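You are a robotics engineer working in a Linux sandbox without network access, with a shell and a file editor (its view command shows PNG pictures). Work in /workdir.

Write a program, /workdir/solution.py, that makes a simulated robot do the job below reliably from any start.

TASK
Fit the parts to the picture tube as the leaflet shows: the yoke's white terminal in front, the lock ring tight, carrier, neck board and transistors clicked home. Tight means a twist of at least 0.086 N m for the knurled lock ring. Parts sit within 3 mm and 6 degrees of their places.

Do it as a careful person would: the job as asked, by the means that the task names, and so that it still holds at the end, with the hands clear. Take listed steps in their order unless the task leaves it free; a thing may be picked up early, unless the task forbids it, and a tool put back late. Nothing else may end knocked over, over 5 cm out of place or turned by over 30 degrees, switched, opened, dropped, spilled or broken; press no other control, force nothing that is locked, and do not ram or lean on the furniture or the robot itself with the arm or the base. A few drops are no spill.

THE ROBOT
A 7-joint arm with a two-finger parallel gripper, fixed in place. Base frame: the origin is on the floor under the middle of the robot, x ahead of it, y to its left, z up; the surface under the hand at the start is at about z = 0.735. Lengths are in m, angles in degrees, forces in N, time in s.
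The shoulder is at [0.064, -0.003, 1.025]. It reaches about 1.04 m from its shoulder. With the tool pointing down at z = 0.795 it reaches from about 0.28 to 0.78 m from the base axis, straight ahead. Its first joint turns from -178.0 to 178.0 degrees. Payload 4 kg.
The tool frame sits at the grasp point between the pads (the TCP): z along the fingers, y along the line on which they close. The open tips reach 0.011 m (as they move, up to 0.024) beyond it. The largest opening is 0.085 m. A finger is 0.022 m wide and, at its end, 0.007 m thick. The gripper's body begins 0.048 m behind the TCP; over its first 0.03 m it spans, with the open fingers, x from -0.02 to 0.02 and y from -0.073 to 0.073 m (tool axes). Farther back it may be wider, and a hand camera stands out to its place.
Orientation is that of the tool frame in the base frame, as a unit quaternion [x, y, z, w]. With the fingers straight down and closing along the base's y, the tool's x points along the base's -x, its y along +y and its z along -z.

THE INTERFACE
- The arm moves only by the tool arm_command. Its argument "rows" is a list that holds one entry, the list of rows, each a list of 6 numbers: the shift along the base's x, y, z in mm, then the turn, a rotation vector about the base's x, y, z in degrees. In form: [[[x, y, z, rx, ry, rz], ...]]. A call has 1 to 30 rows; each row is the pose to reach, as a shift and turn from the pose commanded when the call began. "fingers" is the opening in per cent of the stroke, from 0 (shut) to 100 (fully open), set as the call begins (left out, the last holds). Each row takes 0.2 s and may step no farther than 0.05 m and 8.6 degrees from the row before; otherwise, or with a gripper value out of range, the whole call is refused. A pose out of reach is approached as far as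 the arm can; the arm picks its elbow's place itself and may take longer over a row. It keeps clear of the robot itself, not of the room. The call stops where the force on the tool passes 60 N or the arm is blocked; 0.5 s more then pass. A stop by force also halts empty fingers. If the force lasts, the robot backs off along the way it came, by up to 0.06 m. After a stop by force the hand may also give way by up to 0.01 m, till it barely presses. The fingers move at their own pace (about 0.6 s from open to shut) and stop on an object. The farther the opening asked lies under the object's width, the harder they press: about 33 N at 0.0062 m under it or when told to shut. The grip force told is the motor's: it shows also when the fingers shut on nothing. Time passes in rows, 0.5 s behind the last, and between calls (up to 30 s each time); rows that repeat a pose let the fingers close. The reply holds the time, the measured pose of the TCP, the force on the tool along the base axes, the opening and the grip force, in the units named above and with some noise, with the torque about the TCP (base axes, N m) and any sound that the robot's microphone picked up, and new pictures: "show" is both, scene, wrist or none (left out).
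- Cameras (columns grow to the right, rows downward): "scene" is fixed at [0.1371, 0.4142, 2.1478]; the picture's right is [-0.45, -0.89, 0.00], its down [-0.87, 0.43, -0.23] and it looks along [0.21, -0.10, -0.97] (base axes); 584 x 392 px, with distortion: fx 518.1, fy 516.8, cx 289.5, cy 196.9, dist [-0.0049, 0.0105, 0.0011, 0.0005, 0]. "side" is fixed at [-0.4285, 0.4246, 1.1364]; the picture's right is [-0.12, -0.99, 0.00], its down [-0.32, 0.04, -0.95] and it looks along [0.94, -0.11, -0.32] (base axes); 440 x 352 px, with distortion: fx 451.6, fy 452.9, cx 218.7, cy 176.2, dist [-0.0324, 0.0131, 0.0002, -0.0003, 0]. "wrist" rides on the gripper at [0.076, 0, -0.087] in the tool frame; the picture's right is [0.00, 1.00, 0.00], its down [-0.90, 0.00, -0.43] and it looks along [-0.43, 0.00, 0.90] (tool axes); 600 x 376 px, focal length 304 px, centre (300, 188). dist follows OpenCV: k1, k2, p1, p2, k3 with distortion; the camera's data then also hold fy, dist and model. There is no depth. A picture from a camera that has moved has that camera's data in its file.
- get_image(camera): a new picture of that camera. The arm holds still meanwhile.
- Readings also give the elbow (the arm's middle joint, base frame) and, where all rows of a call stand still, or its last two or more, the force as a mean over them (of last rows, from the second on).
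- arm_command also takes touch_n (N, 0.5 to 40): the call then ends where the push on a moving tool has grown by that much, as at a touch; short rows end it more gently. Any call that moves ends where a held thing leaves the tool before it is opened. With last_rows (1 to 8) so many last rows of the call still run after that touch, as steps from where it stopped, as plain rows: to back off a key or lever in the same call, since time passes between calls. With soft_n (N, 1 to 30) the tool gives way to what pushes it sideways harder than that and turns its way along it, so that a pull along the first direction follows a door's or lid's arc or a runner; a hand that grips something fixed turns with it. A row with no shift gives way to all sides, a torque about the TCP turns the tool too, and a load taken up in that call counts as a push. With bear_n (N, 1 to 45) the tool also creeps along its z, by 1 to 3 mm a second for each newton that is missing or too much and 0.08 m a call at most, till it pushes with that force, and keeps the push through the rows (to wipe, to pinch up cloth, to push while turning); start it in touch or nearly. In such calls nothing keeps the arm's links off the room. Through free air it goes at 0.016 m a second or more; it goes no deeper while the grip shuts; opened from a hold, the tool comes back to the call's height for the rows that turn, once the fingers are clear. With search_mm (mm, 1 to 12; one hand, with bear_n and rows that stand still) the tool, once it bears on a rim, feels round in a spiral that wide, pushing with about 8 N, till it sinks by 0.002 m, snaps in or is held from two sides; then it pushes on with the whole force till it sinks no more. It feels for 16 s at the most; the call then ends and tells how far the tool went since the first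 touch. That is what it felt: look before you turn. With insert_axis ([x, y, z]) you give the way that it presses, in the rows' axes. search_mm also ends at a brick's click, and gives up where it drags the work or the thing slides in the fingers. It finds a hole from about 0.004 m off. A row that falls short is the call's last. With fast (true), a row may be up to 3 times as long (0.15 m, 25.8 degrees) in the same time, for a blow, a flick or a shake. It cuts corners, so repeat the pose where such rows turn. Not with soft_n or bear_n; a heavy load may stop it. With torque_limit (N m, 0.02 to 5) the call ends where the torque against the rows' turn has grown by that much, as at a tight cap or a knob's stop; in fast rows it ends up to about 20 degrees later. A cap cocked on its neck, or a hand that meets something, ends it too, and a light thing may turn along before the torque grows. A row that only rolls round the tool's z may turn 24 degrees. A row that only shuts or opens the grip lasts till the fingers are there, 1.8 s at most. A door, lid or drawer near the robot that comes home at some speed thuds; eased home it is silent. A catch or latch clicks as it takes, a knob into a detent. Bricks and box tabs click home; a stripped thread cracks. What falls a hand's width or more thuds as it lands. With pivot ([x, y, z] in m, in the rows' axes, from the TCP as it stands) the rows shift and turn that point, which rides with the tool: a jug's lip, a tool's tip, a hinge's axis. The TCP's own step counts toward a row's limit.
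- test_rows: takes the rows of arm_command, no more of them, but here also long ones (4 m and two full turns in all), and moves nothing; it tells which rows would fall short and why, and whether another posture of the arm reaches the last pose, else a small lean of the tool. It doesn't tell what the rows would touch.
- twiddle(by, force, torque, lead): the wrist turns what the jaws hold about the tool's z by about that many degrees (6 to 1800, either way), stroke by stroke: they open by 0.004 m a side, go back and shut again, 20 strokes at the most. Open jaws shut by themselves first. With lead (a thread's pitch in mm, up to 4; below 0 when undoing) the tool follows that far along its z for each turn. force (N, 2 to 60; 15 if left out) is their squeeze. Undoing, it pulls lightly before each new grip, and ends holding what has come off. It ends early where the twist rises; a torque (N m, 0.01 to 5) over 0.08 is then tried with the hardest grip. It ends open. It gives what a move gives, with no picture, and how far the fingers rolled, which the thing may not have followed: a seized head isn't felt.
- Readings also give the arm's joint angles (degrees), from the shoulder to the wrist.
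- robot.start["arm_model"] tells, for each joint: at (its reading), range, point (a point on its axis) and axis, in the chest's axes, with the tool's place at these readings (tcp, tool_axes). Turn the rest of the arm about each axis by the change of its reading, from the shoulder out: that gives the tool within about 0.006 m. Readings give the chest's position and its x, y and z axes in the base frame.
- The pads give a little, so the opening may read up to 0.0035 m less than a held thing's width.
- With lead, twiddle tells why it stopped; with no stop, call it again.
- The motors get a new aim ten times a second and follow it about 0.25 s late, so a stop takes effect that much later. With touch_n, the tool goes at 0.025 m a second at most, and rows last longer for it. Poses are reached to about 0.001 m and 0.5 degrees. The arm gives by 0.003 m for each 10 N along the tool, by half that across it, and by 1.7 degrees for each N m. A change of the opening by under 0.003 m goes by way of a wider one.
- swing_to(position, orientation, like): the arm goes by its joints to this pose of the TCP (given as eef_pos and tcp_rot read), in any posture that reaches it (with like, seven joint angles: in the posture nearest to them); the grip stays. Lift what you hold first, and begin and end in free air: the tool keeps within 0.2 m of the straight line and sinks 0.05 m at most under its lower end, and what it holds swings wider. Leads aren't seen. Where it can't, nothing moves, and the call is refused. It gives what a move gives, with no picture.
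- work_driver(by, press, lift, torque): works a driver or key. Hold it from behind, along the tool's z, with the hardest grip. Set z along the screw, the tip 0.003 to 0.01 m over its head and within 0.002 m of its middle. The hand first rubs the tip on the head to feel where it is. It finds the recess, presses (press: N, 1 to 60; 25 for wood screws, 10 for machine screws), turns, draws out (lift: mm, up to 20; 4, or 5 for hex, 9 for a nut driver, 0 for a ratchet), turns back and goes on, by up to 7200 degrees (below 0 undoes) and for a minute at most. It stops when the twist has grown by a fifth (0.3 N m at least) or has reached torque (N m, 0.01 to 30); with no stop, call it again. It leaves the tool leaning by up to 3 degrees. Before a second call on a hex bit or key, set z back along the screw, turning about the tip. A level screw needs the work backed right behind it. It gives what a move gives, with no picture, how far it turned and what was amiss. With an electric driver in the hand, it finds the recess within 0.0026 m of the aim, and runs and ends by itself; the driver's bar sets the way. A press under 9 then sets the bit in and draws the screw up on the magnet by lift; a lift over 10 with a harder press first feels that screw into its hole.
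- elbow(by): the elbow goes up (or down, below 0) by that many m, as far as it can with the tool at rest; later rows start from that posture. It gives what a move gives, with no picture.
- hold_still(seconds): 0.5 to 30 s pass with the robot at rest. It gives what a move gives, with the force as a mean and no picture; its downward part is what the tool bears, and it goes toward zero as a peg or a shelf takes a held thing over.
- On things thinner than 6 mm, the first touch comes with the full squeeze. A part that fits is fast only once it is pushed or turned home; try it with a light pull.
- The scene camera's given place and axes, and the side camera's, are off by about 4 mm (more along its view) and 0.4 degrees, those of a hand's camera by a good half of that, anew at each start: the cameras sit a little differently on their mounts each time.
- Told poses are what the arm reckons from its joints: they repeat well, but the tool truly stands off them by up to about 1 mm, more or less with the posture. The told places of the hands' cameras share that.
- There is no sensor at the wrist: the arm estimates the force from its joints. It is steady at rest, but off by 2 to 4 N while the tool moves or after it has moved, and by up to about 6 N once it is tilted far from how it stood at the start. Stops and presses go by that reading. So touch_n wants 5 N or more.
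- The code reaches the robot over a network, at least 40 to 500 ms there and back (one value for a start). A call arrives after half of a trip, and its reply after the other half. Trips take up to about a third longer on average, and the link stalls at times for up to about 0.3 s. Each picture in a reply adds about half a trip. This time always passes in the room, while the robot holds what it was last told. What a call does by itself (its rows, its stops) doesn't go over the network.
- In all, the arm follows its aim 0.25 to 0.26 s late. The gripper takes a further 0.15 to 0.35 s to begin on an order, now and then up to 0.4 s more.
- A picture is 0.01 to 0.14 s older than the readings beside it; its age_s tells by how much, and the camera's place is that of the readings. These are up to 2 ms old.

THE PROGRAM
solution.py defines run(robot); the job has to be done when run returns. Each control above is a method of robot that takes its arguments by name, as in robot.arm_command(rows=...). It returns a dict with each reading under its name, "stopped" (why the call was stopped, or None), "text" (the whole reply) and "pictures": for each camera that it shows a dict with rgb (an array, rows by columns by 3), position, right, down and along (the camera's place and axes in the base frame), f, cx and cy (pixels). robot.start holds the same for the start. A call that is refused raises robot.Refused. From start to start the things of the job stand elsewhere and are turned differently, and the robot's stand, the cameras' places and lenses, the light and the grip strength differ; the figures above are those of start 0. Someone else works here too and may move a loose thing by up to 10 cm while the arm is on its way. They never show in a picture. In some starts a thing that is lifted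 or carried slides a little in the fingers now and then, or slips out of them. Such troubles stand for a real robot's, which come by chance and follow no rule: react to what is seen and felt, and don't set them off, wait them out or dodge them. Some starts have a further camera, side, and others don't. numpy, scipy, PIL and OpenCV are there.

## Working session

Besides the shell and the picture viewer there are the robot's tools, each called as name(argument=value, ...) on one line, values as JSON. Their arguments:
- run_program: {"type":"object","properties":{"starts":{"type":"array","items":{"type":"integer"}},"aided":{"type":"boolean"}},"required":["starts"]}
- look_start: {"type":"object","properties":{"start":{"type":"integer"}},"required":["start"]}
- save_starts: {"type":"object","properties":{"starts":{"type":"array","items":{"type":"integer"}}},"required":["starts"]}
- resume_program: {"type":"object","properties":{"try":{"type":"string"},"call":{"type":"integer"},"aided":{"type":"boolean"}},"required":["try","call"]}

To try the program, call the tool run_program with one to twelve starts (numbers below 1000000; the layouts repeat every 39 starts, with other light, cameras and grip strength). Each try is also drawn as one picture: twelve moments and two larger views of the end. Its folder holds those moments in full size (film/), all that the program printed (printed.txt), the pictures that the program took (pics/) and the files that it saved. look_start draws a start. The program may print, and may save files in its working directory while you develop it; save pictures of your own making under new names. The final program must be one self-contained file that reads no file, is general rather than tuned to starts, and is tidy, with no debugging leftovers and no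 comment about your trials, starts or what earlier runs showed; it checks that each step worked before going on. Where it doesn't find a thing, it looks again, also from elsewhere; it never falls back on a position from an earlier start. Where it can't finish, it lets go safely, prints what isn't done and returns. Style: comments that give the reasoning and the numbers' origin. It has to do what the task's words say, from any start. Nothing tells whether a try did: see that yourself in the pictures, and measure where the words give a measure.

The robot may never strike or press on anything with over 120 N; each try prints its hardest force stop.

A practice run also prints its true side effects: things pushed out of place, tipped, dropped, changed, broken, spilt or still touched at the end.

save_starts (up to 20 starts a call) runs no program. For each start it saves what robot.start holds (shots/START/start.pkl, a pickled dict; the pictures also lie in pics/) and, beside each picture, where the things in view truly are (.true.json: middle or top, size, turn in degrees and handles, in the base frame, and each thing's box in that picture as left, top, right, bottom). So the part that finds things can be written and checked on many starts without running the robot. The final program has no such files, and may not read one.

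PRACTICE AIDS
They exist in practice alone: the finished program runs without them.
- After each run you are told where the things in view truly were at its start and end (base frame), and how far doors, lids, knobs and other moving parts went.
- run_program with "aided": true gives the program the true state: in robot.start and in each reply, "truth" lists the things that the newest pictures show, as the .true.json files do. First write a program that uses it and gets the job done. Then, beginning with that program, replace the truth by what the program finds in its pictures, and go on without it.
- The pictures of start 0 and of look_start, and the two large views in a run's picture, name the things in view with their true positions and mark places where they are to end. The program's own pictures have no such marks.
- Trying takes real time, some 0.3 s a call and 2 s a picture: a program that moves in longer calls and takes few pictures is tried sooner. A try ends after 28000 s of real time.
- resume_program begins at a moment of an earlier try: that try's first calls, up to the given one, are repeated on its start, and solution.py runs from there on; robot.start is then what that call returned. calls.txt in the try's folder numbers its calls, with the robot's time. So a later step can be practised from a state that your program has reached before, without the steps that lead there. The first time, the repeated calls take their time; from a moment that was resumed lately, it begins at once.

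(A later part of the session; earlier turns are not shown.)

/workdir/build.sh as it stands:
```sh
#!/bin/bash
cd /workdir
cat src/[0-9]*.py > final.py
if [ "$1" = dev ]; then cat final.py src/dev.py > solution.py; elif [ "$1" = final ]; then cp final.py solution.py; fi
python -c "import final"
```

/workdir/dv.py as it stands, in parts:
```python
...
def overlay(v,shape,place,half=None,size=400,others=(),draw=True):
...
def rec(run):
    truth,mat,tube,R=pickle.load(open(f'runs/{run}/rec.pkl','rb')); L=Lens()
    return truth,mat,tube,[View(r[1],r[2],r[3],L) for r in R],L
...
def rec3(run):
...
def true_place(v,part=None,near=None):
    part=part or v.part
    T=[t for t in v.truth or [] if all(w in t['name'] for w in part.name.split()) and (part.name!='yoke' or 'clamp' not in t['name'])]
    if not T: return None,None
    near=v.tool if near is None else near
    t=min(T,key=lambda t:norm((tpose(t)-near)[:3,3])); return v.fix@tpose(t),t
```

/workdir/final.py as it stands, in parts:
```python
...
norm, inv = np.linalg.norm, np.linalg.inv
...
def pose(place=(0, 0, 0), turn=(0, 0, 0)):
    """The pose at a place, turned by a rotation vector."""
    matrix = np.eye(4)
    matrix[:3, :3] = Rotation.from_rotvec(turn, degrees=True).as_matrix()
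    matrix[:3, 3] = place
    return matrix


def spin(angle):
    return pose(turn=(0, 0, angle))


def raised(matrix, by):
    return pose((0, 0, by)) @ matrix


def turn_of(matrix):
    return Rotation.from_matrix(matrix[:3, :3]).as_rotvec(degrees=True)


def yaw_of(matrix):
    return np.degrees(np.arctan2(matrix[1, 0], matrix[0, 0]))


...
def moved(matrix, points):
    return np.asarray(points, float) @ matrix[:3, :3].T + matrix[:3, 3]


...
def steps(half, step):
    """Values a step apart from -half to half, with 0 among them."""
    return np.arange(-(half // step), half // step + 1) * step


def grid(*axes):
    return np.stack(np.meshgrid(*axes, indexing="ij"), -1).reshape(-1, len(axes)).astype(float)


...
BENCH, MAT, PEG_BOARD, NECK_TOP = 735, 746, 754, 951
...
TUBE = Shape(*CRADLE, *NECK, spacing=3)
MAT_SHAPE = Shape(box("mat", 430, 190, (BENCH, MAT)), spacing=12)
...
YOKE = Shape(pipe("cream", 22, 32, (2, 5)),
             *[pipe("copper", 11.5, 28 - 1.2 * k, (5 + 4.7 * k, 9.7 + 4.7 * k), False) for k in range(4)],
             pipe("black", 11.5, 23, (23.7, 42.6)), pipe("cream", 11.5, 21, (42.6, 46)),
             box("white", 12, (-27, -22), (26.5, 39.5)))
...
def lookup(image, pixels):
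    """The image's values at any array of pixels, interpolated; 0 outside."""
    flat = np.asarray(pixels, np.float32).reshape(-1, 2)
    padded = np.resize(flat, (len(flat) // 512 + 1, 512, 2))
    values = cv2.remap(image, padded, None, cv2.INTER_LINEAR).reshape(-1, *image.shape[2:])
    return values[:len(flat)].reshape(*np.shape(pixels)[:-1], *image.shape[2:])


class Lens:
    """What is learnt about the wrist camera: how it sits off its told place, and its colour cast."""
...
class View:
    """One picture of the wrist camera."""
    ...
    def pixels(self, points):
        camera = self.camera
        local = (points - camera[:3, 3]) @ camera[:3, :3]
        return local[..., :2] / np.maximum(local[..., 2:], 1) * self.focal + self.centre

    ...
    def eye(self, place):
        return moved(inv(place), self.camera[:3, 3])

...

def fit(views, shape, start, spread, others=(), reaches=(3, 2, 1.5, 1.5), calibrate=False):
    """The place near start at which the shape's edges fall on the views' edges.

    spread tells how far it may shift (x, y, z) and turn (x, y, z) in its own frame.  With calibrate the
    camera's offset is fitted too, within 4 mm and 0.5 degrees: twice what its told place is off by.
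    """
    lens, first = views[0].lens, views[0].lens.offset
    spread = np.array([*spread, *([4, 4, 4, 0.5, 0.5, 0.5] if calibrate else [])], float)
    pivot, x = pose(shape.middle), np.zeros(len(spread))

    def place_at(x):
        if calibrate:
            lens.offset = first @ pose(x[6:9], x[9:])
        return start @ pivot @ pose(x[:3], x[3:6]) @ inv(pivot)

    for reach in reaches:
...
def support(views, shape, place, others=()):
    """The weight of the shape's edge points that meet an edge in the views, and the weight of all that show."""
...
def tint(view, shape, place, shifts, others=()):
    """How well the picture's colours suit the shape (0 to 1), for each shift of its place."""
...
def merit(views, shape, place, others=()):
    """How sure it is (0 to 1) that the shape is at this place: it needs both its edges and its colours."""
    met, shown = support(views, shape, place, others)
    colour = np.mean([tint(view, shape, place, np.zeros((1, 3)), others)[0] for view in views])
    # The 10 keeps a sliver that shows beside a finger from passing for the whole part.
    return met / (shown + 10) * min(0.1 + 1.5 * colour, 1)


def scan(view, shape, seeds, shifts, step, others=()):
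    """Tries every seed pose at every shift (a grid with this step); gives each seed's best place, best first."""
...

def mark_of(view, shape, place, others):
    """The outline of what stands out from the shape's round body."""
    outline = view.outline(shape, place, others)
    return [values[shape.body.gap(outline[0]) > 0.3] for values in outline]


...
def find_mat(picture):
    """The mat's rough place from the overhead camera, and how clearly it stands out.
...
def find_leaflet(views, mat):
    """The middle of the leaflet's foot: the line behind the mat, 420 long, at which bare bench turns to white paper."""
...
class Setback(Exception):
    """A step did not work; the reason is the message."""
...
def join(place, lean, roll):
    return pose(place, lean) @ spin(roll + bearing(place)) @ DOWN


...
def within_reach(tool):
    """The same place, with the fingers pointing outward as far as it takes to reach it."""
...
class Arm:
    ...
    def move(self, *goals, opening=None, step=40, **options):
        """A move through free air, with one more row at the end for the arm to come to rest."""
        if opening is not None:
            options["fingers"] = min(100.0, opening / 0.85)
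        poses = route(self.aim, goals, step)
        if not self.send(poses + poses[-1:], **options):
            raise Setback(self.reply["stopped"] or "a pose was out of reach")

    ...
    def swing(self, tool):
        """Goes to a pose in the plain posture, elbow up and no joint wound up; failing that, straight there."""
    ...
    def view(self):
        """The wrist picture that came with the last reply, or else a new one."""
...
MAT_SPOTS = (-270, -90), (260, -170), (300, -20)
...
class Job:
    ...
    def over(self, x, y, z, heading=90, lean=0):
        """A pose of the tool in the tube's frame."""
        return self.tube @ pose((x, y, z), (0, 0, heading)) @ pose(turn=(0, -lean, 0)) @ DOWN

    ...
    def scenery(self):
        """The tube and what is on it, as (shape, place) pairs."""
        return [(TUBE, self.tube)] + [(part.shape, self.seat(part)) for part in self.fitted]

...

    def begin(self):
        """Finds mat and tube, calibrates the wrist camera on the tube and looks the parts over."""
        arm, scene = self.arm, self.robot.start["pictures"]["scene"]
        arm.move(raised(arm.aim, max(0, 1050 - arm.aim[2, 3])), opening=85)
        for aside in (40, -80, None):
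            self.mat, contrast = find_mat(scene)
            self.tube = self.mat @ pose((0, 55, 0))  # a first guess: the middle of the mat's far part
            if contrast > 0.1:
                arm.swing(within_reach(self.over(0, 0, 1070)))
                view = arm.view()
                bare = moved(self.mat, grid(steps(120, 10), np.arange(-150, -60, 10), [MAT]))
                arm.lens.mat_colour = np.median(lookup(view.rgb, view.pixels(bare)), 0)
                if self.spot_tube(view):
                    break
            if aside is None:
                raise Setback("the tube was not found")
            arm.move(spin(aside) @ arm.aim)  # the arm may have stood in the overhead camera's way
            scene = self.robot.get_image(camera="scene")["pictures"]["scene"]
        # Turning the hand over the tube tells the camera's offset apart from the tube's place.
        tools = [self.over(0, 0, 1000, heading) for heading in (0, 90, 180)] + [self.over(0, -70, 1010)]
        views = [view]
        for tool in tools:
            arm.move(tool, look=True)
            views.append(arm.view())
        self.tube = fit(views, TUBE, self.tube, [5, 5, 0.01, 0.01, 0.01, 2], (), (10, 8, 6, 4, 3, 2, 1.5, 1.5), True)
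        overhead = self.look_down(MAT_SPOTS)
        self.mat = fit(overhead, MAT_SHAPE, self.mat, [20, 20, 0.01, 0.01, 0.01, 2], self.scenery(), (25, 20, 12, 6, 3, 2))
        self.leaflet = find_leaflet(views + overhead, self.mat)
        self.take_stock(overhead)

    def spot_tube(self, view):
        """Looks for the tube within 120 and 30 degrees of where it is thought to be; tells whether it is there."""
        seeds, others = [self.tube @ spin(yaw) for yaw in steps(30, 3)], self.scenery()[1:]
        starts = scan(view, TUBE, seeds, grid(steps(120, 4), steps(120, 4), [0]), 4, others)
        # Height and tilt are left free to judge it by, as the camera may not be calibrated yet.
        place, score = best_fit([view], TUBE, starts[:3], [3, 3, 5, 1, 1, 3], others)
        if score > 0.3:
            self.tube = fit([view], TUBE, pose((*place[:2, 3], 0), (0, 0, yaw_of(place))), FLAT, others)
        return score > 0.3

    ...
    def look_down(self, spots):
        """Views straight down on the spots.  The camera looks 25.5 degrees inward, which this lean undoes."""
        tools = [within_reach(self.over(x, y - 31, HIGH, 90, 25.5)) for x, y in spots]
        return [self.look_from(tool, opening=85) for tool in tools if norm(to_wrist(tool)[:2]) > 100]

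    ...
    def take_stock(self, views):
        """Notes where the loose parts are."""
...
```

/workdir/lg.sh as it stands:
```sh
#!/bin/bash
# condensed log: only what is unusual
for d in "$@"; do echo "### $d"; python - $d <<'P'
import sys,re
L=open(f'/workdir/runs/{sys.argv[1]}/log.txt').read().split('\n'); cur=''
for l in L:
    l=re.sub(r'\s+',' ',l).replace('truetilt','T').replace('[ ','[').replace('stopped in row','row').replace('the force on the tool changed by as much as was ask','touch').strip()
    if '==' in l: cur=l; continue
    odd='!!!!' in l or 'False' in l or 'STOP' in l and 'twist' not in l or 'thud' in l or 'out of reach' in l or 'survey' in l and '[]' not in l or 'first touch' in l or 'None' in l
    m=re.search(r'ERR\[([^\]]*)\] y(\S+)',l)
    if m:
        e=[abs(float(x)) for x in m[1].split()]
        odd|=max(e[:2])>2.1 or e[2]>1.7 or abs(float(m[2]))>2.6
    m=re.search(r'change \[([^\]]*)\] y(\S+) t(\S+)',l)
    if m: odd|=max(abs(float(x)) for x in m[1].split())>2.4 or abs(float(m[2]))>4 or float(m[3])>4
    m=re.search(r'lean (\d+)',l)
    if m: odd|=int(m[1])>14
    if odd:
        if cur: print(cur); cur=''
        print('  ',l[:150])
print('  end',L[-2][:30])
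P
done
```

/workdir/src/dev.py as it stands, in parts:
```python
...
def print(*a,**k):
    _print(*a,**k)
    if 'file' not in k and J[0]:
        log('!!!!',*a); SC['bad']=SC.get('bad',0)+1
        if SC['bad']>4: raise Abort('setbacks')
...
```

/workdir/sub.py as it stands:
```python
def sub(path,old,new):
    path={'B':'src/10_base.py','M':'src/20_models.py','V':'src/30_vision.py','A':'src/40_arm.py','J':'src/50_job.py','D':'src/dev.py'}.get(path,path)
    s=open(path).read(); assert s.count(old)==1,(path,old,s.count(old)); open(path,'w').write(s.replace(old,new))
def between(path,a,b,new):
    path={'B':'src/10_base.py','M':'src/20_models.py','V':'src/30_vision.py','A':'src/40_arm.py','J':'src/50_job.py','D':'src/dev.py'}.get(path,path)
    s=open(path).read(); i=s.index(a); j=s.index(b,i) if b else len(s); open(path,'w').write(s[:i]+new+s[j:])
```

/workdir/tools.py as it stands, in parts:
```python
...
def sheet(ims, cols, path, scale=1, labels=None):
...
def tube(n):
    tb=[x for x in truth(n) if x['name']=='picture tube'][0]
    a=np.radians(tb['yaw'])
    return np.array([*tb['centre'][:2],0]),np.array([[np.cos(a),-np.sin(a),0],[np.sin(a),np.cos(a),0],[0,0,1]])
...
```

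run_program(starts=[43,69], aided=true)

```text
start 43: the program ran to its end; ended at 1082 s after 89 calls; force stops 0; side effects: none; picture: runs/019_start43/film.png
truly, at the start (base frame, m): picture tube middle [0.408, 0.451, 0.848], turned -45.0 degrees; deflection yoke middle [0.482, 0.263, 0.769], turned -80.0 degrees; yoke clamp middle [0.693, 0.118, 0.748], turned -179.0 degrees; black magnet ring middle [0.213, 0.694, 0.765], turned -45.0 degrees; black magnet ring middle [0.199, 0.581, 0.765], turned -45.0 degrees; white spacer ring middle [0.1, 0.68, 0.765], turned -45.0 degrees; red magnet ring middle [0.312, 0.596, 0.765], turned -45.0 degrees; red magnet ring middle [0.15, 0.631, 0.765], turned -45.0 degrees; white spacer ring middle [0.263, 0.645, 0.765], turned -45.0 degrees; blue magnet ring middle [0.249, 0.532, 0.765], turned -45.0 degrees; blue magnet ring middle [0.164, 0.744, 0.765], turned -45.0 degrees; ring carrier middle [0.555, 0.219, 0.767], turned -45.0 degrees; knurled lock ring middle [0.605, 0.293, 0.751], turned 134.0 degrees; neck board middle [0.685, 0.234, 0.757], turned 92.0 degrees; red gun transistor middle [0.643, 0.17, 0.765], turned -45.0 degrees; green gun transistor middle [0.59, 0.116, 0.765], turned -45.0 degrees
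truly, at the end (base frame, m): picture tube middle [0.408, 0.45, 0.848], turned -45.0 degrees; deflection yoke middle [0.482, 0.263, 0.769], turned -80.0 degrees; yoke clamp middle [0.693, 0.118, 0.748], turned -179.0 degrees; black magnet ring middle [0.213, 0.694, 0.765], turned -45.0 degrees; black magnet ring middle [0.199, 0.581, 0.765], turned -45.0 degrees; white spacer ring middle [0.1, 0.68, 0.765], turned -45.0 degrees; red magnet ring middle [0.312, 0.596, 0.765], turned -45.0 degrees; red magnet ring middle [0.15, 0.631, 0.765], turned -45.0 degrees; white spacer ring middle [0.263, 0.645, 0.765], turned -45.0 degrees; blue magnet ring middle [0.249, 0.532, 0.765], turned -45.0 degrees; blue magnet ring middle [0.164, 0.744, 0.765], turned -45.0 degrees; ring carrier middle [0.555, 0.219, 0.767], turned -45.0 degrees; knurled lock ring middle [0.605, 0.293, 0.751], turned 134.0 degrees; neck board middle [0.685, 0.234, 0.757], turned 92.0 degrees; red gun transistor middle [0.643, 0.17, 0.765], turned -45.0 degrees; green gun transistor middle [0.59, 0.116, 0.765], turned -45.0 degrees
yoke: it was not found where the hand can get at it
yoke: it was not found where the hand can get at it
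yoke: it was not found where the hand can get at it
yoke: it was not found where the hand can get at it
ABORT time

start 69: the program ran to its end; ended at 963 s after 303 calls; force stops 0; side effects: none; picture: runs/019_start69/film.png
truly, at the start (base frame, m): picture tube middle [0.526, 0.318, 0.848], turned -46.0 degrees; deflection yoke middle [0.599, 0.13, 0.769], turned -81.0 degrees; yoke clamp middle [0.844, 0.153, 0.751], turned 86.0 degrees; black magnet ring middle [0.334, 0.564, 0.765], turned -46.0 degrees; black magnet ring middle [0.319, 0.451, 0.765], turned -46.0 degrees; white spacer ring middle [0.221, 0.551, 0.765], turned -46.0 degrees; red magnet ring middle [0.432, 0.464, 0.765], turned -46.0 degrees; red magnet ring middle [0.27, 0.501, 0.765], turned -46.0 degrees; white spacer ring middle [0.383, 0.514, 0.765], turned -46.0 degrees; blue magnet ring middle [0.368, 0.401, 0.765], turned -46.0 degrees; blue magnet ring middle [0.285, 0.614, 0.765], turned -46.0 degrees; ring carrier middle [0.671, 0.085, 0.767], turned -46.0 degrees; knurled lock ring middle [0.73, 0.148, 0.751], turned 43.0 degrees; neck board middle [0.814, 0.09, 0.757], turned -46.0 degrees; red gun transistor middle [0.759, 0.036, 0.765], turned -46.0 degrees; green gun transistor middle [0.705, -0.018, 0.765], turned -46.0 degrees
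truly, at the end (base frame, m): picture tube middle [0.526, 0.318, 0.848], turned -46.0 degrees; deflection yoke middle [0.526, 0.318, 0.861], turned -45.0 degrees; yoke clamp middle [0.529, 0.316, 0.889], turned -46.0 degrees; black magnet ring middle [0.527, 0.318, 0.9], turned -45.0 degrees; black magnet ring middle [0.527, 0.318, 0.903], turned -46.0 degrees; white spacer ring middle [0.527, 0.319, 0.906], turned -61.0 degrees; red magnet ring middle [0.527, 0.318, 0.912], turned -45.0 degrees; red magnet ring middle [0.527, 0.319, 0.909], turned -47.0 degrees; white spacer ring middle [0.527, 0.319, 0.915], turned -78.0 degrees; blue magnet ring middle [0.527, 0.319, 0.921], turned -46.0 degrees; blue magnet ring middle [0.527, 0.318, 0.918], turned -45.0 degrees; ring carrier middle [0.526, 0.318, 0.915], turned -136.0 degrees; knurled lock ring middle [0.526, 0.318, 0.927], turned 18.0 degrees; neck board middle [0.526, 0.318, 0.953], turned -45.0 degrees; red gun transistor middle [0.507, 0.33, 0.968], turned -46.0 degrees; green gun transistor middle [0.522, 0.314, 0.968], turned 135.0 degrees
clamp: stopped in row 1: the held thing left the tool; the commanded pose is now the measured one
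clamp: stopped in row 6: the held thing left the tool; the commanded pose is now the measured one
```

```bash
cd /workdir; head -40 runs/019_start43/log.txt | cut -c1-190; tail -2 runs/019_start43/log.txt; ./lg.sh 019_start69 | head -60
```

```text
  10.0   swing J [ 59  39  16  47 -10  95  -1]
  43.4 stock: missing [] 32s
  43.4 begun: mat [  2.4 -42.5   0. ] y-0.2 t0.0 leaflet [ 60. 244. 735.] y0.0 t0.0
  43.4 == yoke
  43.4   plan c3 w46 lean 0 roll -21 inpart [ 0.   0.  57.8] y90.0 t0.0 0.0s
  79.2   locate#8 1 10 [175.2 -75.6 754.9] y-80.6 t2.8 0.22 [0.2, 0.15, 0.26, 0.32, 0.22] ERR[-10.    5.    8.9] y-45.6 truetilt 0
  86.9   locate#9 2 6 [175.1 -75.9 754.6] y-15.6 t2.9 0.21 [0.11, 0.1, 0.23, 0.26, 0.11] ERR[-10.2   4.7   8.6] y19.4 truetilt 0
 107.1 stock: missing [] 30s
 107.1   plan c3 w46 lean 0 roll -21 inpart [ 0.   0.  57.8] y90.0 t0.0 0.1s
 142.4   locate#13 1 10 [175.3 -75.3 755.5] y-80.6 t2.9 0.23 [0.19, 0.15, 0.25, 0.33, 0.2, 0.16] ERR[-10.    5.3   9.5] y-45.6 truetilt 0
 150.5   locate#14 2 6 [175.1 -75.5 754.7] y-15.6 t2.7 0.2 [0.12, 0.1, 0.22, 0.25, 0.1, 0.12] ERR[-10.1   5.1   8.7] y19.4 truetilt 0
 164.3   plan c8 w46 lean 0 roll 128 inpart [ 0.   0.  57.8] y90.0 t0.0 0.1s
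 179.9   locate#18 1 10 [210.  -90.4 746. ] y111.4 t0.0 0.02 [0.02, 0.02, 0.04, 0.05] ERR[24.8 -9.8  0. ] y146.4 truetilt 0
 179.9   locate#18 1 50 [206.2 -50.2 727.6] y-48.2 t32.7 0.12 [0.11, 0.14, 0.19, 0.23, 0.22, 0.16] ERR[ 20.9  30.4 -18.4] y-13.2 truetilt 0
 179.9   plan None 0.4s
 218.9   locate#19 1 10 [ 19.6  50.3 735. ] y-1.5 t0.0 0.28 [0.11, 0.22, 0.32, 0.12, 0.0, 0.2] ERR[-165.7  130.9  -11. ] y33.5 truetilt 0
 225.2   locate#20 2 6 [ 18.8  51.  737.4] y-178.5 t0.6 0.27 [0.23, 0.29, 0.32, 0.03, 0.27, 0.3] ERR[-166.4  131.6   -8.6] y-143.5 truetilt 0
 225.2     turn 2 0 lead 2.7
 225.2   plan None 1.4s
 225.2   plan None 0.3s
 260.7   locate#21 1 10 [-26.8  51.1 746. ] y-177.6 t0.0 0.09 [0.09, 0.12, 0.0, 0.15] ERR[-212.1  131.7    0. ] y-142.6 truetilt 0
 260.7   locate#21 1 50 [ 17.   28.8 776. ] y-86.1 t92.4 0.14 [0.1, 0.12, 0.0, 0.22, 0.24] ERR[-168.3  109.4   30. ] y-51.1 truetilt 0
 260.7   plan None 0.3s
 294.2   locate#22 1 10 [ 19.5 -66.  781.8] y-179.5 t103.4 0.24 [0.04, 0.06, 0.0, 0.32, 0.34] ERR[-165.8   14.6   35.8] y-144.5 truetilt 0
 300.2   locate#23 2 6 [ 10.9 -65.1 780.8] y-178.3 t88.8 0.26 [0.07, 0.26, 0.26, 0.0, 0.31, 0.31] ERR[-174.3   15.5   34.8] y-143.3 truetilt 0
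 300.2     turn 2 0 lead 1.8
 310.8     turn 3 0 lead 1.7
 310.8   plan None 0.3s
 310.8 !!!! yoke: it was not found where the hand can get at it
 325.5 stock: missing [] 32s
 325.5   plan c3 w46 lean 0 roll -21 inpart [-0.   0.  57.8] y90.0 t0.0 0.0s
 361.4   locate#28 1 10 [175.3 -75.4 755.7] y-82.6 t3.0 0.22 [0.15, 0.27, 0.32, 0.23, 0.21, 0.15] ERR[-10.    5.2   9.7] y-47.6 truetilt 0
 370.0   locate#29 2 6 [175.  -75.7 755.3] y-17.6 t3.1 0.21 [0.11, 0.22, 0.26, 0.11, 0.12] ERR[-10.2   4.9   9.3] y17.4 truetilt 0
 383.8   plan c8 w46 lean 0 roll 127 inpart [ 0.   0.  57.8] y90.0 t0.0 0.1s
 400.0   locate#33 1 10 [210.6 -89.5 746. ] y111.4 t0.0 0.02 [0.02, 0.02, 0.04, 0.05] ERR[25.4 -8.9 -0. ] y146.4 truetilt 0
 400.0   locate#33 1 50 [201.1 -40.6 722.5] y93.7 t29.1 0.12 [0.12, 0.12, 0.16, 0.22, 0.22, 0.13] ERR[ 15.8  40.  -23.5] y128.7 truetilt 0
 400.0   plan None 0.4s
 439.3   locate#34 1 10 [-45.9  25.2 782.3] y-177.0 t102.3 0.11 [0.09, 0.12, 0.0, 0.21] ERR[-231.2  105.8   36.3] y-142.0 truetilt 0
 439.3   locate#34 1 50 [ 30.6  27.9 777.6] y167.2 t93.5 0.11 [0.07, 0.06, 0.0, 0.21] ERR[-154.7  108.5   31.6] y-157.8 truetilt 0
 439.3   plan None 2.3s
1048.1   plan None 0.4s
1081.5 end; real 1557
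### 019_start69
92.3 == clamp
   99.1 plan c27 w34 lean 20 roll 38 inpart [-6.5 4.7 27.2] y-36.0 t20.0 0.3s
   104.7 locate#12 1 10 [342.7 108.1 746. ] y131.6 t0.0 0.68 [0.66, 0.68] ERR[0.7 -3.4 -0. ] y-0.4 T 0
   104.7 plan c27 w34 lean 20 roll 40 inpart [-8.7 6.3 27.2] y-36.0 t20.0 0.3s
   118.2 > STOP row 1: the held thing left the tool; the commanded pose is w 0.0 F [1.9, 0.6, -4.4] at [341.5 95.2 784.9]
   118.2 !!!! clamp: row 1: the held thing left the tool; the commanded pose is now the measured one
   136.7 plan c28 w34 lean 20 roll 44 inpart [-8.7 6.3 27.2] y-36.0 t20.0 0.3s
   156.9 locate#16 1 10 [342.2 100.9 745.8] y134.6 t0.0 0.65 [0.64, 0.65] ERR[0.7 -4.3 -0.2] y0.6 T 0
   156.9 plan c27 w34 lean 20 roll 43 inpart [-8.7 6.3 27.2] y-36.0 t20.0 0.3s
   169.7 > STOP row 6: the held thing left the tool; the commanded pose is w 0.0 F [0.3, 0.2, -0.3] at [344.4 90. 793.3]
   169.7 !!!! clamp: row 6: the held thing left the tool; the commanded pose is now the measured one
   188.8 plan c26 w34 lean 20 roll 44 inpart [-6.5 4.7 27.2] y-36.0 t20.0 0.3s
   208.9 locate#20 1 10 [341.7 98.5 745.9] y135.6 t0.0 0.67 [0.67, 0.67] ERR[0.8 -3.2 -0.1] y0.6 T 0
   208.9 plan c25 w34 lean 20 roll 44 inpart [-6.5 4.7 27.2] y-36.0 t20.0 0.3s
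262.3 == carrier
   295.1 > STOP row 30: touch w 28.1 F [1.0, -1.5, 1.5] at [0.6 1.2 945.6]
504.9 == white spacer
   526.3 in_hand#49 True change [0.3 -0.1 -2.6] y0.0 t0.5 [0.51, 0.61] ERR[0.2 -0. 1.1] y-0.2 T 1
619.5 == lock ring
   624.4 locate#60 1 10 [264.1 25.8 745.9] y45.6 t0.0 0.72 [0.72] ERR[0.1 -2.2 -0.1] y-0.4 T 0
782.5 == neck board
   782.5 plan c18 w52 lean 15 roll -53 inpart [-5.3 -0. 26.7] y0.0 t15.0 0.1s
   789.3 locate#64 1 10 [364.3 44.9 746.2] y0.0 t0.0 0.78 [0.78] ERR[0.2 -3.2 0.2] y0.0 T 0
   789.3 plan c12 w52 lean 15 roll -53 inpart [-5.3 0. 26.7] y-0.0 t15.0 0.0s
   806.5 in_hand#65 True change [-0.8 1. 2.4] y-0.1 t3.4 [0.57, 0.71] ERR[-0.7 -0.7 2.7] y-0.6 T 4
   819.9 > STOP row 12: touch w 52.0 F [-0.3, -2.7, -0.2] at [-6.7 1.1 978.7]
   823.4 > the tool went since the first touch: [-0.0004, 0.0001, -0.0074]
   823.4 > STOP row 3: it sank and bears again, or is held from two sides; w 52.0 F [-0.6, 0.0, -1.0] at [-7. 1. 971.3]
832.0 == red transistor
   838.1 locate#68 1 10 [365. -32.2 752. ] y-179.6 t0.0 0.61 [0.61] ERR[0.3 -3.3 0. ] y0.4 T 0
875.1 == green transistor
   884.7 locate#71 1 10 [363.3 -112.2 752. ] y179.9 t0.0 0.53 [0.53] ERR[-1.1 -3.4 -0. ] y-0.5 T 0
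  end  962.4 end; real 848
```

```bash
cd /workdir; sed -n '/== clamp/,/== carrier/p' runs/018_start69/log.txt | cut -c1-170; echo; sed -n '/== clamp/,/== carrier/p' runs/019_start69/log.txt | cut -c1-170; cat > t26.py <<'EOF'
from dv import *
V=rec3('019_start43')
ims=[]
for k in (5,6,7,8):
    v=V[k]; P,t=true_place(v)
    print(k,v.tag,None if v.place is None else moved(inv(v.tube),v.place[:3,3]))
    if P is None: continue
    print('  merit true',merit([v],YOKE,P,v.scenery), support([v],YOKE,P,v.scenery), tint(v,YOKE,P,np.zeros((1,3))))
    ims.append(overlay(v,YOKE,P,size=300)); ims.append(overlay(v,YOKE,P,size=300,draw=False))
sheet(ims,4,'tmp/a.png')
EOF
python t26.py
```

```text
  85.7 == clamp
  92.2   swing J [32 27 -3 65  1 88 10]
  92.2   plan w34 lean 30 roll 55 inpart [-10.7   4.7  27.2] y-24.0 t30.0
  98.0   locate#12 10 [342.2 108.2 746.2] y131.7 t0.0 0.57 [0.29, 0.58, 0.58, 0.53, 0.59] ERR[ 0.2 -3.2  0.2] y-0.3 truetilt 0
  98.0     turn 1 0 lead 7.5
  98.0   plan w40.8 lean 20 roll -15 inpart [ 3.4  4.  26.6] y-90.0 t20.0
 101.7   locate#13 10 [342.2 108.4 745.9] y131.7 t0.0 0.61 [0.61, 0.61] ERR[ 0.2 -3.  -0.1] y-0.3 truetilt 0
 101.7     turn 1 0 lead 8.6
 101.7   plan w40.8 lean 20 roll -15 inpart [ 3.4  4.  26.6] y-90.0 t20.0
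 118.0   fetched w 41.6 J [ 16  69  10  39  -4  54 -16]
 122.6     turn 1 -1 lead 1.7
 122.6   in_hand#14 True change [0.3 0.5 0.2] y-1.0 t0.6 [0.64, 0.64] ERR[-0.2 -2.8  0.5] y-1.4 truetilt 0
 130.1   release at [ 179.1  -15.6 -137.8] y150.6 t0.3 F [1.9, -2.2, 0.7]
 133.7 !!!! clamp: it needs a new grip
 133.7   plan w34 lean 0 roll 88 inpart [ 0.   0.  24.8] y0.0 t0.0
 141.7   locate#15 10 [178.5 -15.2 746.1] y153.6 t0.0 0.61 [0.6, 0.61] ERR[-1.  -1.8  0.1] y1.6 truetilt 0
 141.7     turn 1 0 lead 3.9
 141.7   plan w34 lean 0 roll 91 inpart [ 0.   0.  24.8] y0.0 t0.0
 157.3   fetched w 32.4 J [ 10  56 -15  68  15  59  81]
 167.1     turn 1 -2 lead 6.3
 167.1   in_hand#16 True change [-1.2  1.2 -0. ] y-2.0 t0.2 [0.58, 0.59] ERR[-0.1  0.  -0.2] y-1.0 truetilt 0
 176.3     turn 1 0 lead 5.6
 176.3   in_hand#17 True change [ 0.  -0.3 -0. ] y-0.0 t0.3 [0.48, 0.47] ERR[-0.2 -0.6  0.1] y-1.1 truetilt 0
 176.3   release at [-0.2  0.2  0.1] y-0.1 t0.2 F [1.1, -0.1, -1.3]
 185.0     turn 1 1 lead 3.0
 185.0   inspect#18 True [-0.1  0.2  0.1] y1.0 t0.2 [0.52, 0.54] ERR[ 0.  -0.5  0.1] y0.0 truetilt 0
 185.0 == carrier

  92.3 == clamp
  99.1   swing J [32 27 -2 65  1 88 11]
  99.1   plan c27 w34 lean 20 roll 38 inpart [-6.5  4.7 27.2] y-36.0 t20.0 0.3s
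 104.7   locate#12 1 10 [342.7 108.1 746. ] y131.6 t0.0 0.68 [0.66, 0.68] ERR[ 0.7 -3.4 -0. ] y-0.4 truetilt 0
 104.7     turn 1 0 lead 7.7
 104.7   plan c27 w34 lean 20 roll 40 inpart [-8.7  6.3 27.2] y-36.0 t20.0 0.3s
 117.2   fetched w 0.0 J [ 3 72 -7 31 -8 63 49]
 118.2      > STOP row 1: the held thing left the tool; the commanded pose is  w 0.0 F [1.9, 0.6, -4.4] at [341.5  95.2 784.9]
 118.2 !!!! clamp: stopped in row 1: the held thing left the tool; the commanded pose is now the measured one
 118.2   release at - F [1.9, 0.6, -4.4]
 136.7 stock: missing [] 16s
 136.7   plan c28 w34 lean 20 roll 44 inpart [-8.7  6.3 27.2] y-36.0 t20.0 0.3s
 156.9   locate#16 1 10 [342.2 100.9 745.8] y134.6 t0.0 0.65 [0.64, 0.65] ERR[ 0.7 -4.3 -0.2] y0.6 truetilt 0
 156.9     turn 1 0 lead 8.3
 156.9   plan c27 w34 lean 20 roll 43 inpart [-8.7  6.3 27.2] y-36.0 t20.0 0.3s
 169.7      > STOP row 6: the held thing left the tool; the commanded pose is  w 0.0 F [0.3, 0.2, -0.3] at [344.4  90.  793.3]
 169.7 !!!! clamp: stopped in row 6: the held thing left the tool; the commanded pose is now the measured one
 169.7   release at - F [0.3, 0.2, -0.3]
 188.8 stock: missing [] 16s
 188.8   plan c26 w34 lean 20 roll 44 inpart [-6.5  4.7 27.2] y-36.0 t20.0 0.3s
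 208.9   locate#20 1 10 [341.7  98.5 745.9] y135.6 t0.0 0.67 [0.67, 0.67] ERR[ 0.8 -3.2 -0.1] y0.6 truetilt 0
 208.9     turn 1 0 lead 7.9
 208.9   plan c25 w34 lean 20 roll 44 inpart [-6.5  4.7 27.2] y-36.0 t20.0 0.3s
 220.5   fetched w 32.4 J [ 14  75  46  31 -63  74  66]
 231.3     turn 1 -1 lead 7.8
 231.3   in_hand#21 True change [1.  1.8 0.1] y-1.0 t0.2 [0.58, 0.53] ERR[-0.4 -0.6  0.3] y0.1 truetilt 1
 231.3     track [-0.7  0.5 -0. ] y0.0 t0.0 [0.82]
 233.0     turn 1 0 lead 9.3
 233.0   in_hand#22 True change [ 0.1 -0.2  0.1] y0.0 t0.3 [0.6, 0.61] ERR[-0.8 -0.7 -0.1] y-0.1 truetilt 1
 245.9     turn 1 0 lead 8.1
 245.9   in_hand#23 True change [ 0.1 -0.   0. ] y-0.0 t0.2 [0.62, 0.64] ERR[-0.4 -0.4  0.4] y-0.1 truetilt 0
 245.9   release at [ 0.2 -0.1  0.4] y-0.1 t0.3 F [-0.4, -2.8, 0.1]
 253.8     track [ 0.5 -0.7  0. ] y0.0 t0.0 [0.78]
 253.8     turn 1 0 lead 1.2
 262.3     turn 2 0 lead 2.9
 262.3   inspect#25 True [-0.5  0.7 -0. ] y-0.0 t0.0 [0.52, 0.57] ERR[-0.6 -0.3 -0. ] y0.1 truetilt 0
 262.3 == carrier
5 look_down None
  merit true 0.0 (np.float64(0.0), np.float64(0.0)) [0.]
6 look_down None
  merit true 0.049534500409306736 (np.float64(38.354136308242566), np.float64(304.45396787215674)) [0.2]
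7 look_down None
  merit true 0.022722199599776432 (np.float64(14.187295081059142), np.float64(96.46984551632525)) [0.05]
8 close_in [170.23 -70.99 745.84]
  merit true 0.06492342024302507 (np.float64(20.19914007390441), np.float64(253.05593116908403)) [0.5]
```

View /workdir/tmp/a.png

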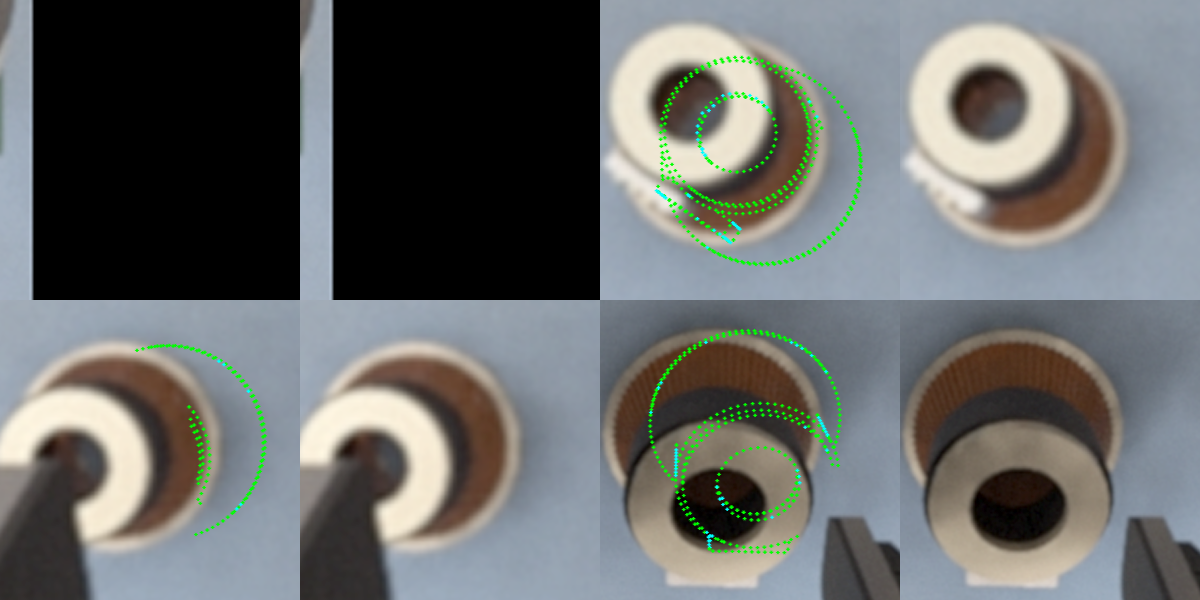

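```bash
cd /workdir; cat > t26.py <<'EOF'
from dv import *
V=rec3('019_start43'); W=rec3('018_start43')
print(V[5].lens.offset[:3,3],turn_of(V[5].lens.offset),V[5].tube[:3,3],yaw_of(V[5].tube))
print(W[5].lens.offset[:3,3],turn_of(W[5].lens.offset),W[5].tube[:3,3],yaw_of(W[5].tube))
ims=[]
for k in range(5):
    v=V[k]; print(k,v.tube[:3,3],yaw_of(v.tube)); v.lens=V[5].lens
    ims.append(overlay(v,TUBE,V[5].tube,size=400))
v=V[0]; v.lens=Lens(); ims.append(overlay(v,TUBE,V[1].tube,size=400))
sheet(ims,3,'tmp/a.png')
EOF
python t26.py
```

```text
[ -1.08   5.95 -32.4 ] [-0.02  0.07  0.25] [409.   440.35  -0.  ] -45.38006697647514
[ 1.58  0.49 -6.78] [-0.02 -0.27 -0.21] [408.07 449.56  -0.  ] -45.054903914362136
0 [409.72 456.32   0.  ] -43.99999999999999
1 [409.34 436.32  -0.  ] -44.47606668556713
2 [409.34 436.32  -0.  ] -44.47606668556713
3 [409.34 436.32  -0.  ] -44.47606668556713
4 [409.34 436.32  -0.  ] -44.47606668556713
```

View /workdir/tmp/a.png

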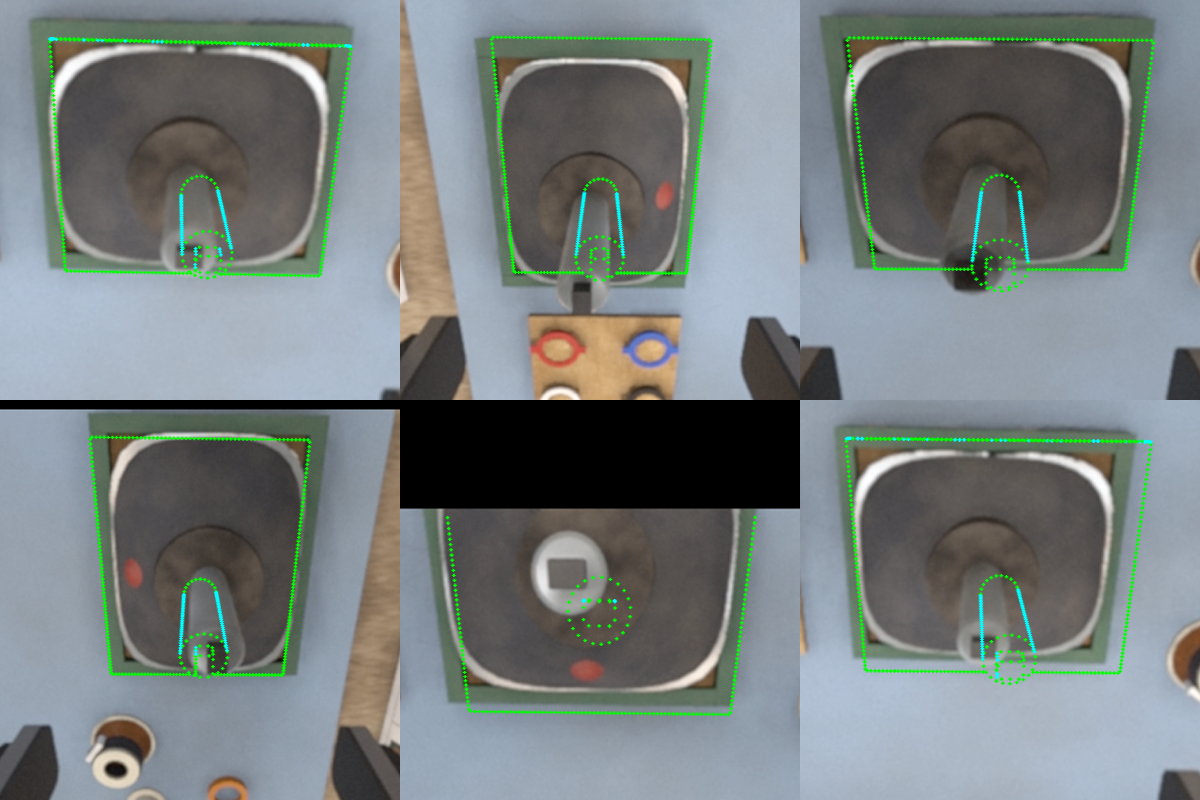

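```bash
cd /workdir; cat > tmp/e.py <<'EOF'
from sub import *
sub('J','pose((*place[:2, 3], 0), (0, 0, yaw_of(place)))','pose(moved(place, TUBE.middle) * [1, 1, 0], (0, 0, yaw_of(place)))')
EOF
PYTHONPATH=. python tmp/e.py; ./build.sh dev; cat > t27.py <<'EOF'
# calibration robustness on recorded first views
from dv import *
import final, sys, os
runs=[r for r in sorted(os.listdir('runs')) if r>='016' and os.path.exists(f'runs/{r}/rec.pkl')]
rng=np.random.default_rng(1)
for run in runs[int(sys.argv[1])::2]:
    V=rec3(run); ref=V[5].tube if len(V)>5 else None; off=V[5].lens.offset.copy() if len(V)>5 else None
    out=[]
    for trial in range(3):
        L=Lens(); L.mat_colour=V[1].lens.mat_colour
        views=[View(dict(rgb=v.rgb,f=v.focal,cx=300,cy=188,position=v.told[:3,3]/1000,right=v.told[:3,0],down=v.told[:3,1],along=v.told[:3,2]),v.tool,v.opening,L) for v in V[:5]]
        E=pose(rng.normal(0,2.5,3)*[1,1,1.5],rng.normal(0,.25,3)) if trial else np.eye(4)
        for v in views: v.told=v.told@E
        j=Job.__new__(Job); j.fitted=[]; j.tube=V[0].tube
        S=[]; bf=best_fit
        def spy(*a): r=bf(*a); S.append(round(float(r[1]),2)); return r
        final.best_fit=spy; ok=j.spot_tube(views[0]); final.best_fit=bf
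        t1=j.tube
        t=fit(views, TUBE, j.tube, [5, 5, 0.01, 0.01, 0.01, 2], (), (10, 8, 6, 4, 3, 2, 1.5, 1.5), True)
        m=merit(views,TUBE,t)
        out.append(f"{S[0]} d{norm((t1-t)[:3,3]):.0f} m{m:.2f} e{norm((t-ref)[:3,3]):.1f} z{(E@L.offset-off)[2,3]:.1f}" if ref is not None else f'{S} m{m:.2f}')
    print(run,' | '.join(out),flush=True)
EOF
(python t27.py 0 > tmp/o0 2>&1 &  python t27.py 1 > tmp/o1 2>&1; wait); cat tmp/o0 tmp/o1
```

```text
016_start10 0.75 d1 m0.80 e0.0 z-0.0 | 0.77 d3 m0.64 e7.0 z2.2 | 0.79 d2 m0.80 e0.0 z-0.0
016_start27 0.78 d3 m0.81 e0.0 z-0.0 | 0.77 d2 m0.81 e0.0 z-0.0 | 0.78 d3 m0.81 e0.1 z-0.0
017_start0 0.8 d1 m0.81 e0.1 z-0.0 | 0.76 d3 m0.67 e8.4 z-2.7 | 0.76 d2 m0.65 e8.6 z-2.5
017_start25 0.76 d3 m0.78 e0.0 z-0.0 | 0.76 d6 m0.78 e0.0 z-0.0 | 0.76 d5 m0.78 e0.0 z-0.0
018_start43 0.64 d1 m0.70 e0.0 z-0.0 | 0.63 d4 m0.70 e0.0 z-0.0 | 0.63 d1 m0.70 e0.0 z-0.0
018_start55 0.76 d1 m0.77 e0.0 z-0.0 | 0.76 d0 m0.77 e0.1 z-0.0 | 0.74 d3 m0.77 e0.1 z-0.0
Traceback (most recent call last):
  File "/workdir/t27.py", line 7, in <module>
    V=rec3(run); ref=V[5].tube if len(V)>5 else None; off=V[5].lens.offset.copy() if len(V)>5 else None
  File "/workdir/dv.py", line 64, in rec3
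    fix=V[5].tube@inv(tpose(truth[0]))
        ~^^^
IndexError: list index out of range
016_start15 0.77 d2 m0.78 e0.0 z-0.0 | 0.77 d2 m0.78 e0.0 z-0.0 | 0.77 d3 m0.78 e0.0 z-0.0
016_start32 0.75 d2 m0.78 e0.0 z-0.0 | 0.78 d1 m0.61 e6.1 z-1.8 | 0.75 d2 m0.78 e0.0 z-0.0
017_start10 0.73 d1 m0.80 e0.0 z-0.0 | 0.77 d3 m0.64 e8.6 z-2.6 | 0.77 d0 m0.65 e8.8 z-2.6
017_start27 0.78 d3 m0.78 e0.0 z-0.0 | 0.75 d4 m0.78 e0.1 z-0.0 | 0.75 d3 m0.78 e0.0 z-0.0
018_start45 0.79 d4 m0.83 e0.0 z-0.0 | 0.79 d4 m0.83 e0.0 z-0.0 | 0.81 d4 m0.83 e0.0 z-0.0
018_start58 0.69 d1 m0.77 e0.0 z-0.0 | 0.7 d1 m0.77 e0.0 z-0.0 | 0.69 d2 m0.77 e0.0 z-0.0
018_start67 0.79 d1 m0.79 e0.0 z-0.0 | 0.75 d3 m0.78 e0.1 z-0.0 | 0.76 d2 m0.78 e0.1 z-0.0
018_start72 0.81 d6 m0.81 e0.0 z-0.0 | 0.76 d1 m0.63 e7.4 z2.2 | 0.76 d1 m0.63 e8.2 z2.5
Traceback (most recent call last):
  File "/workdir/t27.py", line 7, in <module>
    V=rec3(run); ref=V[5].tube if len(V)>5 else None; off=V[5].lens.offset.copy() if len(V)>5 else None
  File "/workdir/dv.py", line 64, in rec3
    fix=V[5].tube@inv(tpose(truth[0]))
        ~^^^
IndexError: list index out of range
```

```bash
cd /workdir; cat > tmp/e.py <<'EOF'
from sub import *
between('J','    def begin(self):','    def spot_tube(self','''    def begin(self):
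        """Finds mat and tube, calibrates the wrist camera on the tube and looks the parts over."""
        arm, scene = self.arm, self.robot.start["pictures"]["scene"]
        arm.move(raised(arm.aim, max(0, 1050 - arm.aim[2, 3])), opening=85)
        asides = [40, -80]
        while not (views := self.find_tube(scene)):
            if not asides:
                raise Setback("the tube was not found")
            arm.move(spin(asides.pop(0)) @ arm.aim)  # the arm may have stood in the overhead camera's way
            scene = self.robot.get_image(camera="scene")["pictures"]["scene"]
        overhead = self.look_down(MAT_SPOTS)
        self.mat = fit(overhead, MAT_SHAPE, self.mat, [20, 20, 0.01, 0.01, 0.01, 2], self.scenery(), (25, 20, 12, 6, 3, 2))
        self.leaflet = find_leaflet(views + overhead, self.mat)
        self.take_stock(overhead)

    def find_tube(self, scene):
        """Goes over the mat that the overhead picture shows; gives the views of the tube if they all agree on it."""
        arm = self.arm
        self.mat, contrast = find_mat(scene)
        if contrast < 0.1:
            return None
        self.tube = self.mat @ pose((0, 55, 0))  # a first guess: the middle of the mat's far part
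        arm.swing(within_reach(self.over(0, 0, 1070)))
        arm.lens = Lens()
        views = [arm.view()]
        bare = moved(self.mat, grid(steps(120, 10), np.arange(-150, -60, 10), [MAT]))
        arm.lens.mat_colour = np.median(lookup(views[0].rgb, views[0].pixels(bare)), 0)
        if not self.spot_tube(views[0]):
            return None
        for tool in [self.over(0, 0, 1000, heading) for heading in (0, 90, 180)] + [self.over(0, -70, 1010)]:
            arm.move(tool, look=True)
            views.append(arm.view())
        self.tube = calibrate(views, self.tube)
        return views if merit(views, TUBE, self.tube) > 0.45 and norm(arm.lens.offset[:3, 3]) < 15 else None

''')
sub('V','''def mark_of(view''','''def calibrate(views, tube):
    """Finds the camera's offset and gives the tube's place, from views of it between which the hand has turned.

    Each view alone has the tube displaced by that offset, which turns with the hand while the tube stays.
    """
    shifts = grid(steps(18, 1.5), steps(18, 1.5), [0])
    seen = [fit([view], TUBE, scan(view, TUBE, [tube], shifts, 1.5)[0], [3, 3, 5, 0.01, 0.01, 1], (), (5, 4, 3, 2)) for view in views]
    terms = np.vstack([np.hstack([np.eye(3, 2), -view.told[:3, :3]]) for view in views])
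    x, y, *offset = np.linalg.lstsq(terms, np.concatenate([place[:3, 3] for place in seen]), rcond=None)[0]
    views[0].lens.offset = pose(offset)
    start = pose((x, y, 0), (0, 0, yaw_of(tube)))
    return fit(views, TUBE, start, [3, 3, 0.01, 0.01, 0.01, 2], (), (4, 3, 2, 2, 1.5, 1.5), True)


def mark_of(view''')
sub('V','''    spread tells how far it may shift (x, y, z) and turn (x, y, z) in its own frame.  With calibrate the
    camera's''','''    spread tells how far it may shift (x, y, z) and turn (x, y, z) in its own frame.  With loose_lens the
    camera's''')
sub('V','reaches=(3, 2, 1.5, 1.5), calibrate=False','reaches=(3, 2, 1.5, 1.5), loose_lens=False')
sub('V','0.5, 0.5, 0.5] if calibrate else','0.5, 0.5, 0.5] if loose_lens else')
sub('V','''        if calibrate:
''','''        if loose_lens:
''')
sub('t27.py',"t=fit(views, TUBE, j.tube, [5, 5, 0.01, 0.01, 0.01, 2], (), (10, 8, 6, 4, 3, 2, 1.5, 1.5), True)","t=calibrate(views,j.tube)")
sub('dv.py',"fix=V[5].tube@inv","fix=V[min(5,len(V)-1)].tube@inv")
sub('t27.py',"    V=rec3(run);","    V=rec3(run)\n    if len(V)<5: print(run,len(V)); continue\n   ")
sub('t27.py',"rng.normal(0,2.5,3)","rng.normal(0,3,3)")
EOF
PYTHONPATH=. python tmp/e.py; ./build.sh dev; (python t27.py 0 > tmp/o0 2>&1 &  python t27.py 1 > tmp/o1 2>&1; wait); cat tmp/o0 tmp/o1
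```

```text
016_start10 0.75 d1 m0.80 e0.0 z-0.0 | 0.79 d5 m0.80 e0.0 z-0.0 | 0.79 d3 m0.80 e0.0 z-0.0
016_start27 0.78 d3 m0.81 e0.1 z-0.0 | 0.76 d1 m0.81 e0.1 z-0.0 | 0.78 d3 m0.81 e0.1 z-0.0
017_start0 0.8 d1 m0.81 e0.1 z-0.0 | 0.76 d9 m0.81 e0.1 z-0.0 | 0.72 d10 m0.81 e0.1 z-0.0
017_start25 0.76 d3 m0.78 e0.0 z-0.0 | 0.76 d6 m0.78 e0.0 z-0.0 | 0.76 d5 m0.78 e0.0 z-0.0
018_start43 0.64 d1 m0.70 e0.0 z-0.0 | 0.63 d5 m0.70 e0.0 z-0.0 | 0.63 d1 m0.70 e0.0 z-0.0
018_start55 0.76 d1 m0.77 e0.1 z-0.0 | 0.76 d1 m0.77 e0.1 z-0.0 | 0.74 d3 m0.77 e0.1 z-0.0
018_start62 3
018_start69 0.78 d2 m0.81 e0.0 z-0.0 | 0.66 d1 m0.81 e0.0 z-0.0 | 0.75 d0 m0.81 e0.0 z-0.0
018_start73 0.8 d2 m0.82 e0.1 z-0.0 | 0.8 d3 m0.82 e0.1 z-0.1 | 0.8 d4 m0.82 e0.1 z-0.1
018_start75 0.73 d3 m0.79 e0.0 z-0.0 | 0.73 d7 m0.79 e0.0 z-0.0 | 0.75 d1 m0.79 e0.0 z-0.0
019_start43 0.65 d1 m0.70 e9.3 z25.7 | 0.65 d5 m0.70 e9.3 z25.7 | 0.65 d2 m0.70 e9.3 z25.7
016_start15 0.77 d2 m0.78 e0.0 z-0.0 | 0.77 d3 m0.78 e0.0 z-0.0 | 0.77 d4 m0.78 e0.0 z-0.0
016_start32 0.75 d2 m0.78 e0.0 z-0.0 | 0.78 d5 m0.78 e0.0 z-0.0 | 0.75 d2 m0.78 e0.0 z-0.0
017_start10 0.73 d1 m0.80 e0.0 z-0.0 | 0.78 d10 m0.80 e0.0 z-0.0 | 0.77 d10 m0.80 e0.0 z-0.0
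017_start27 0.78 d3 m0.78 e0.1 z-0.0 | 0.75 d5 m0.78 e0.1 z-0.0 | 0.75 d3 m0.78 e0.1 z-0.0
018_start45 0.79 d4 m0.83 e0.0 z-0.0 | 0.79 d5 m0.83 e0.0 z-0.0 | 0.77 d4 m0.83 e0.0 z-0.0
018_start58 0.69 d1 m0.77 e0.0 z-0.0 | 0.7 d1 m0.77 e0.0 z-0.0 | 0.69 d3 m0.77 e0.0 z-0.0
018_start67 0.79 d1 m0.78 e0.1 z-0.0 | 0.74 d4 m0.78 e0.1 z-0.0 | 0.76 d2 m0.78 e0.1 z-0.0
018_start72 0.81 d6 m0.81 e0.0 z-0.0 | 0.81 d8 m0.81 e0.0 z-0.0 | 0.76 d7 m0.81 e0.0 z-0.0
018_start74 3
018_start77 0.8 d4 m0.83 e0.0 z-0.0 | 0.77 d7 m0.83 e0.0 z-0.0 | 0.8 d3 m0.83 e0.0 z-0.0
019_start69 0.81 d2 m0.81 e0.0 z-0.0 | 0.81 d8 m0.81 e0.0 z-0.0 | 0.81 d2 m0.81 e0.0 z0.0
```

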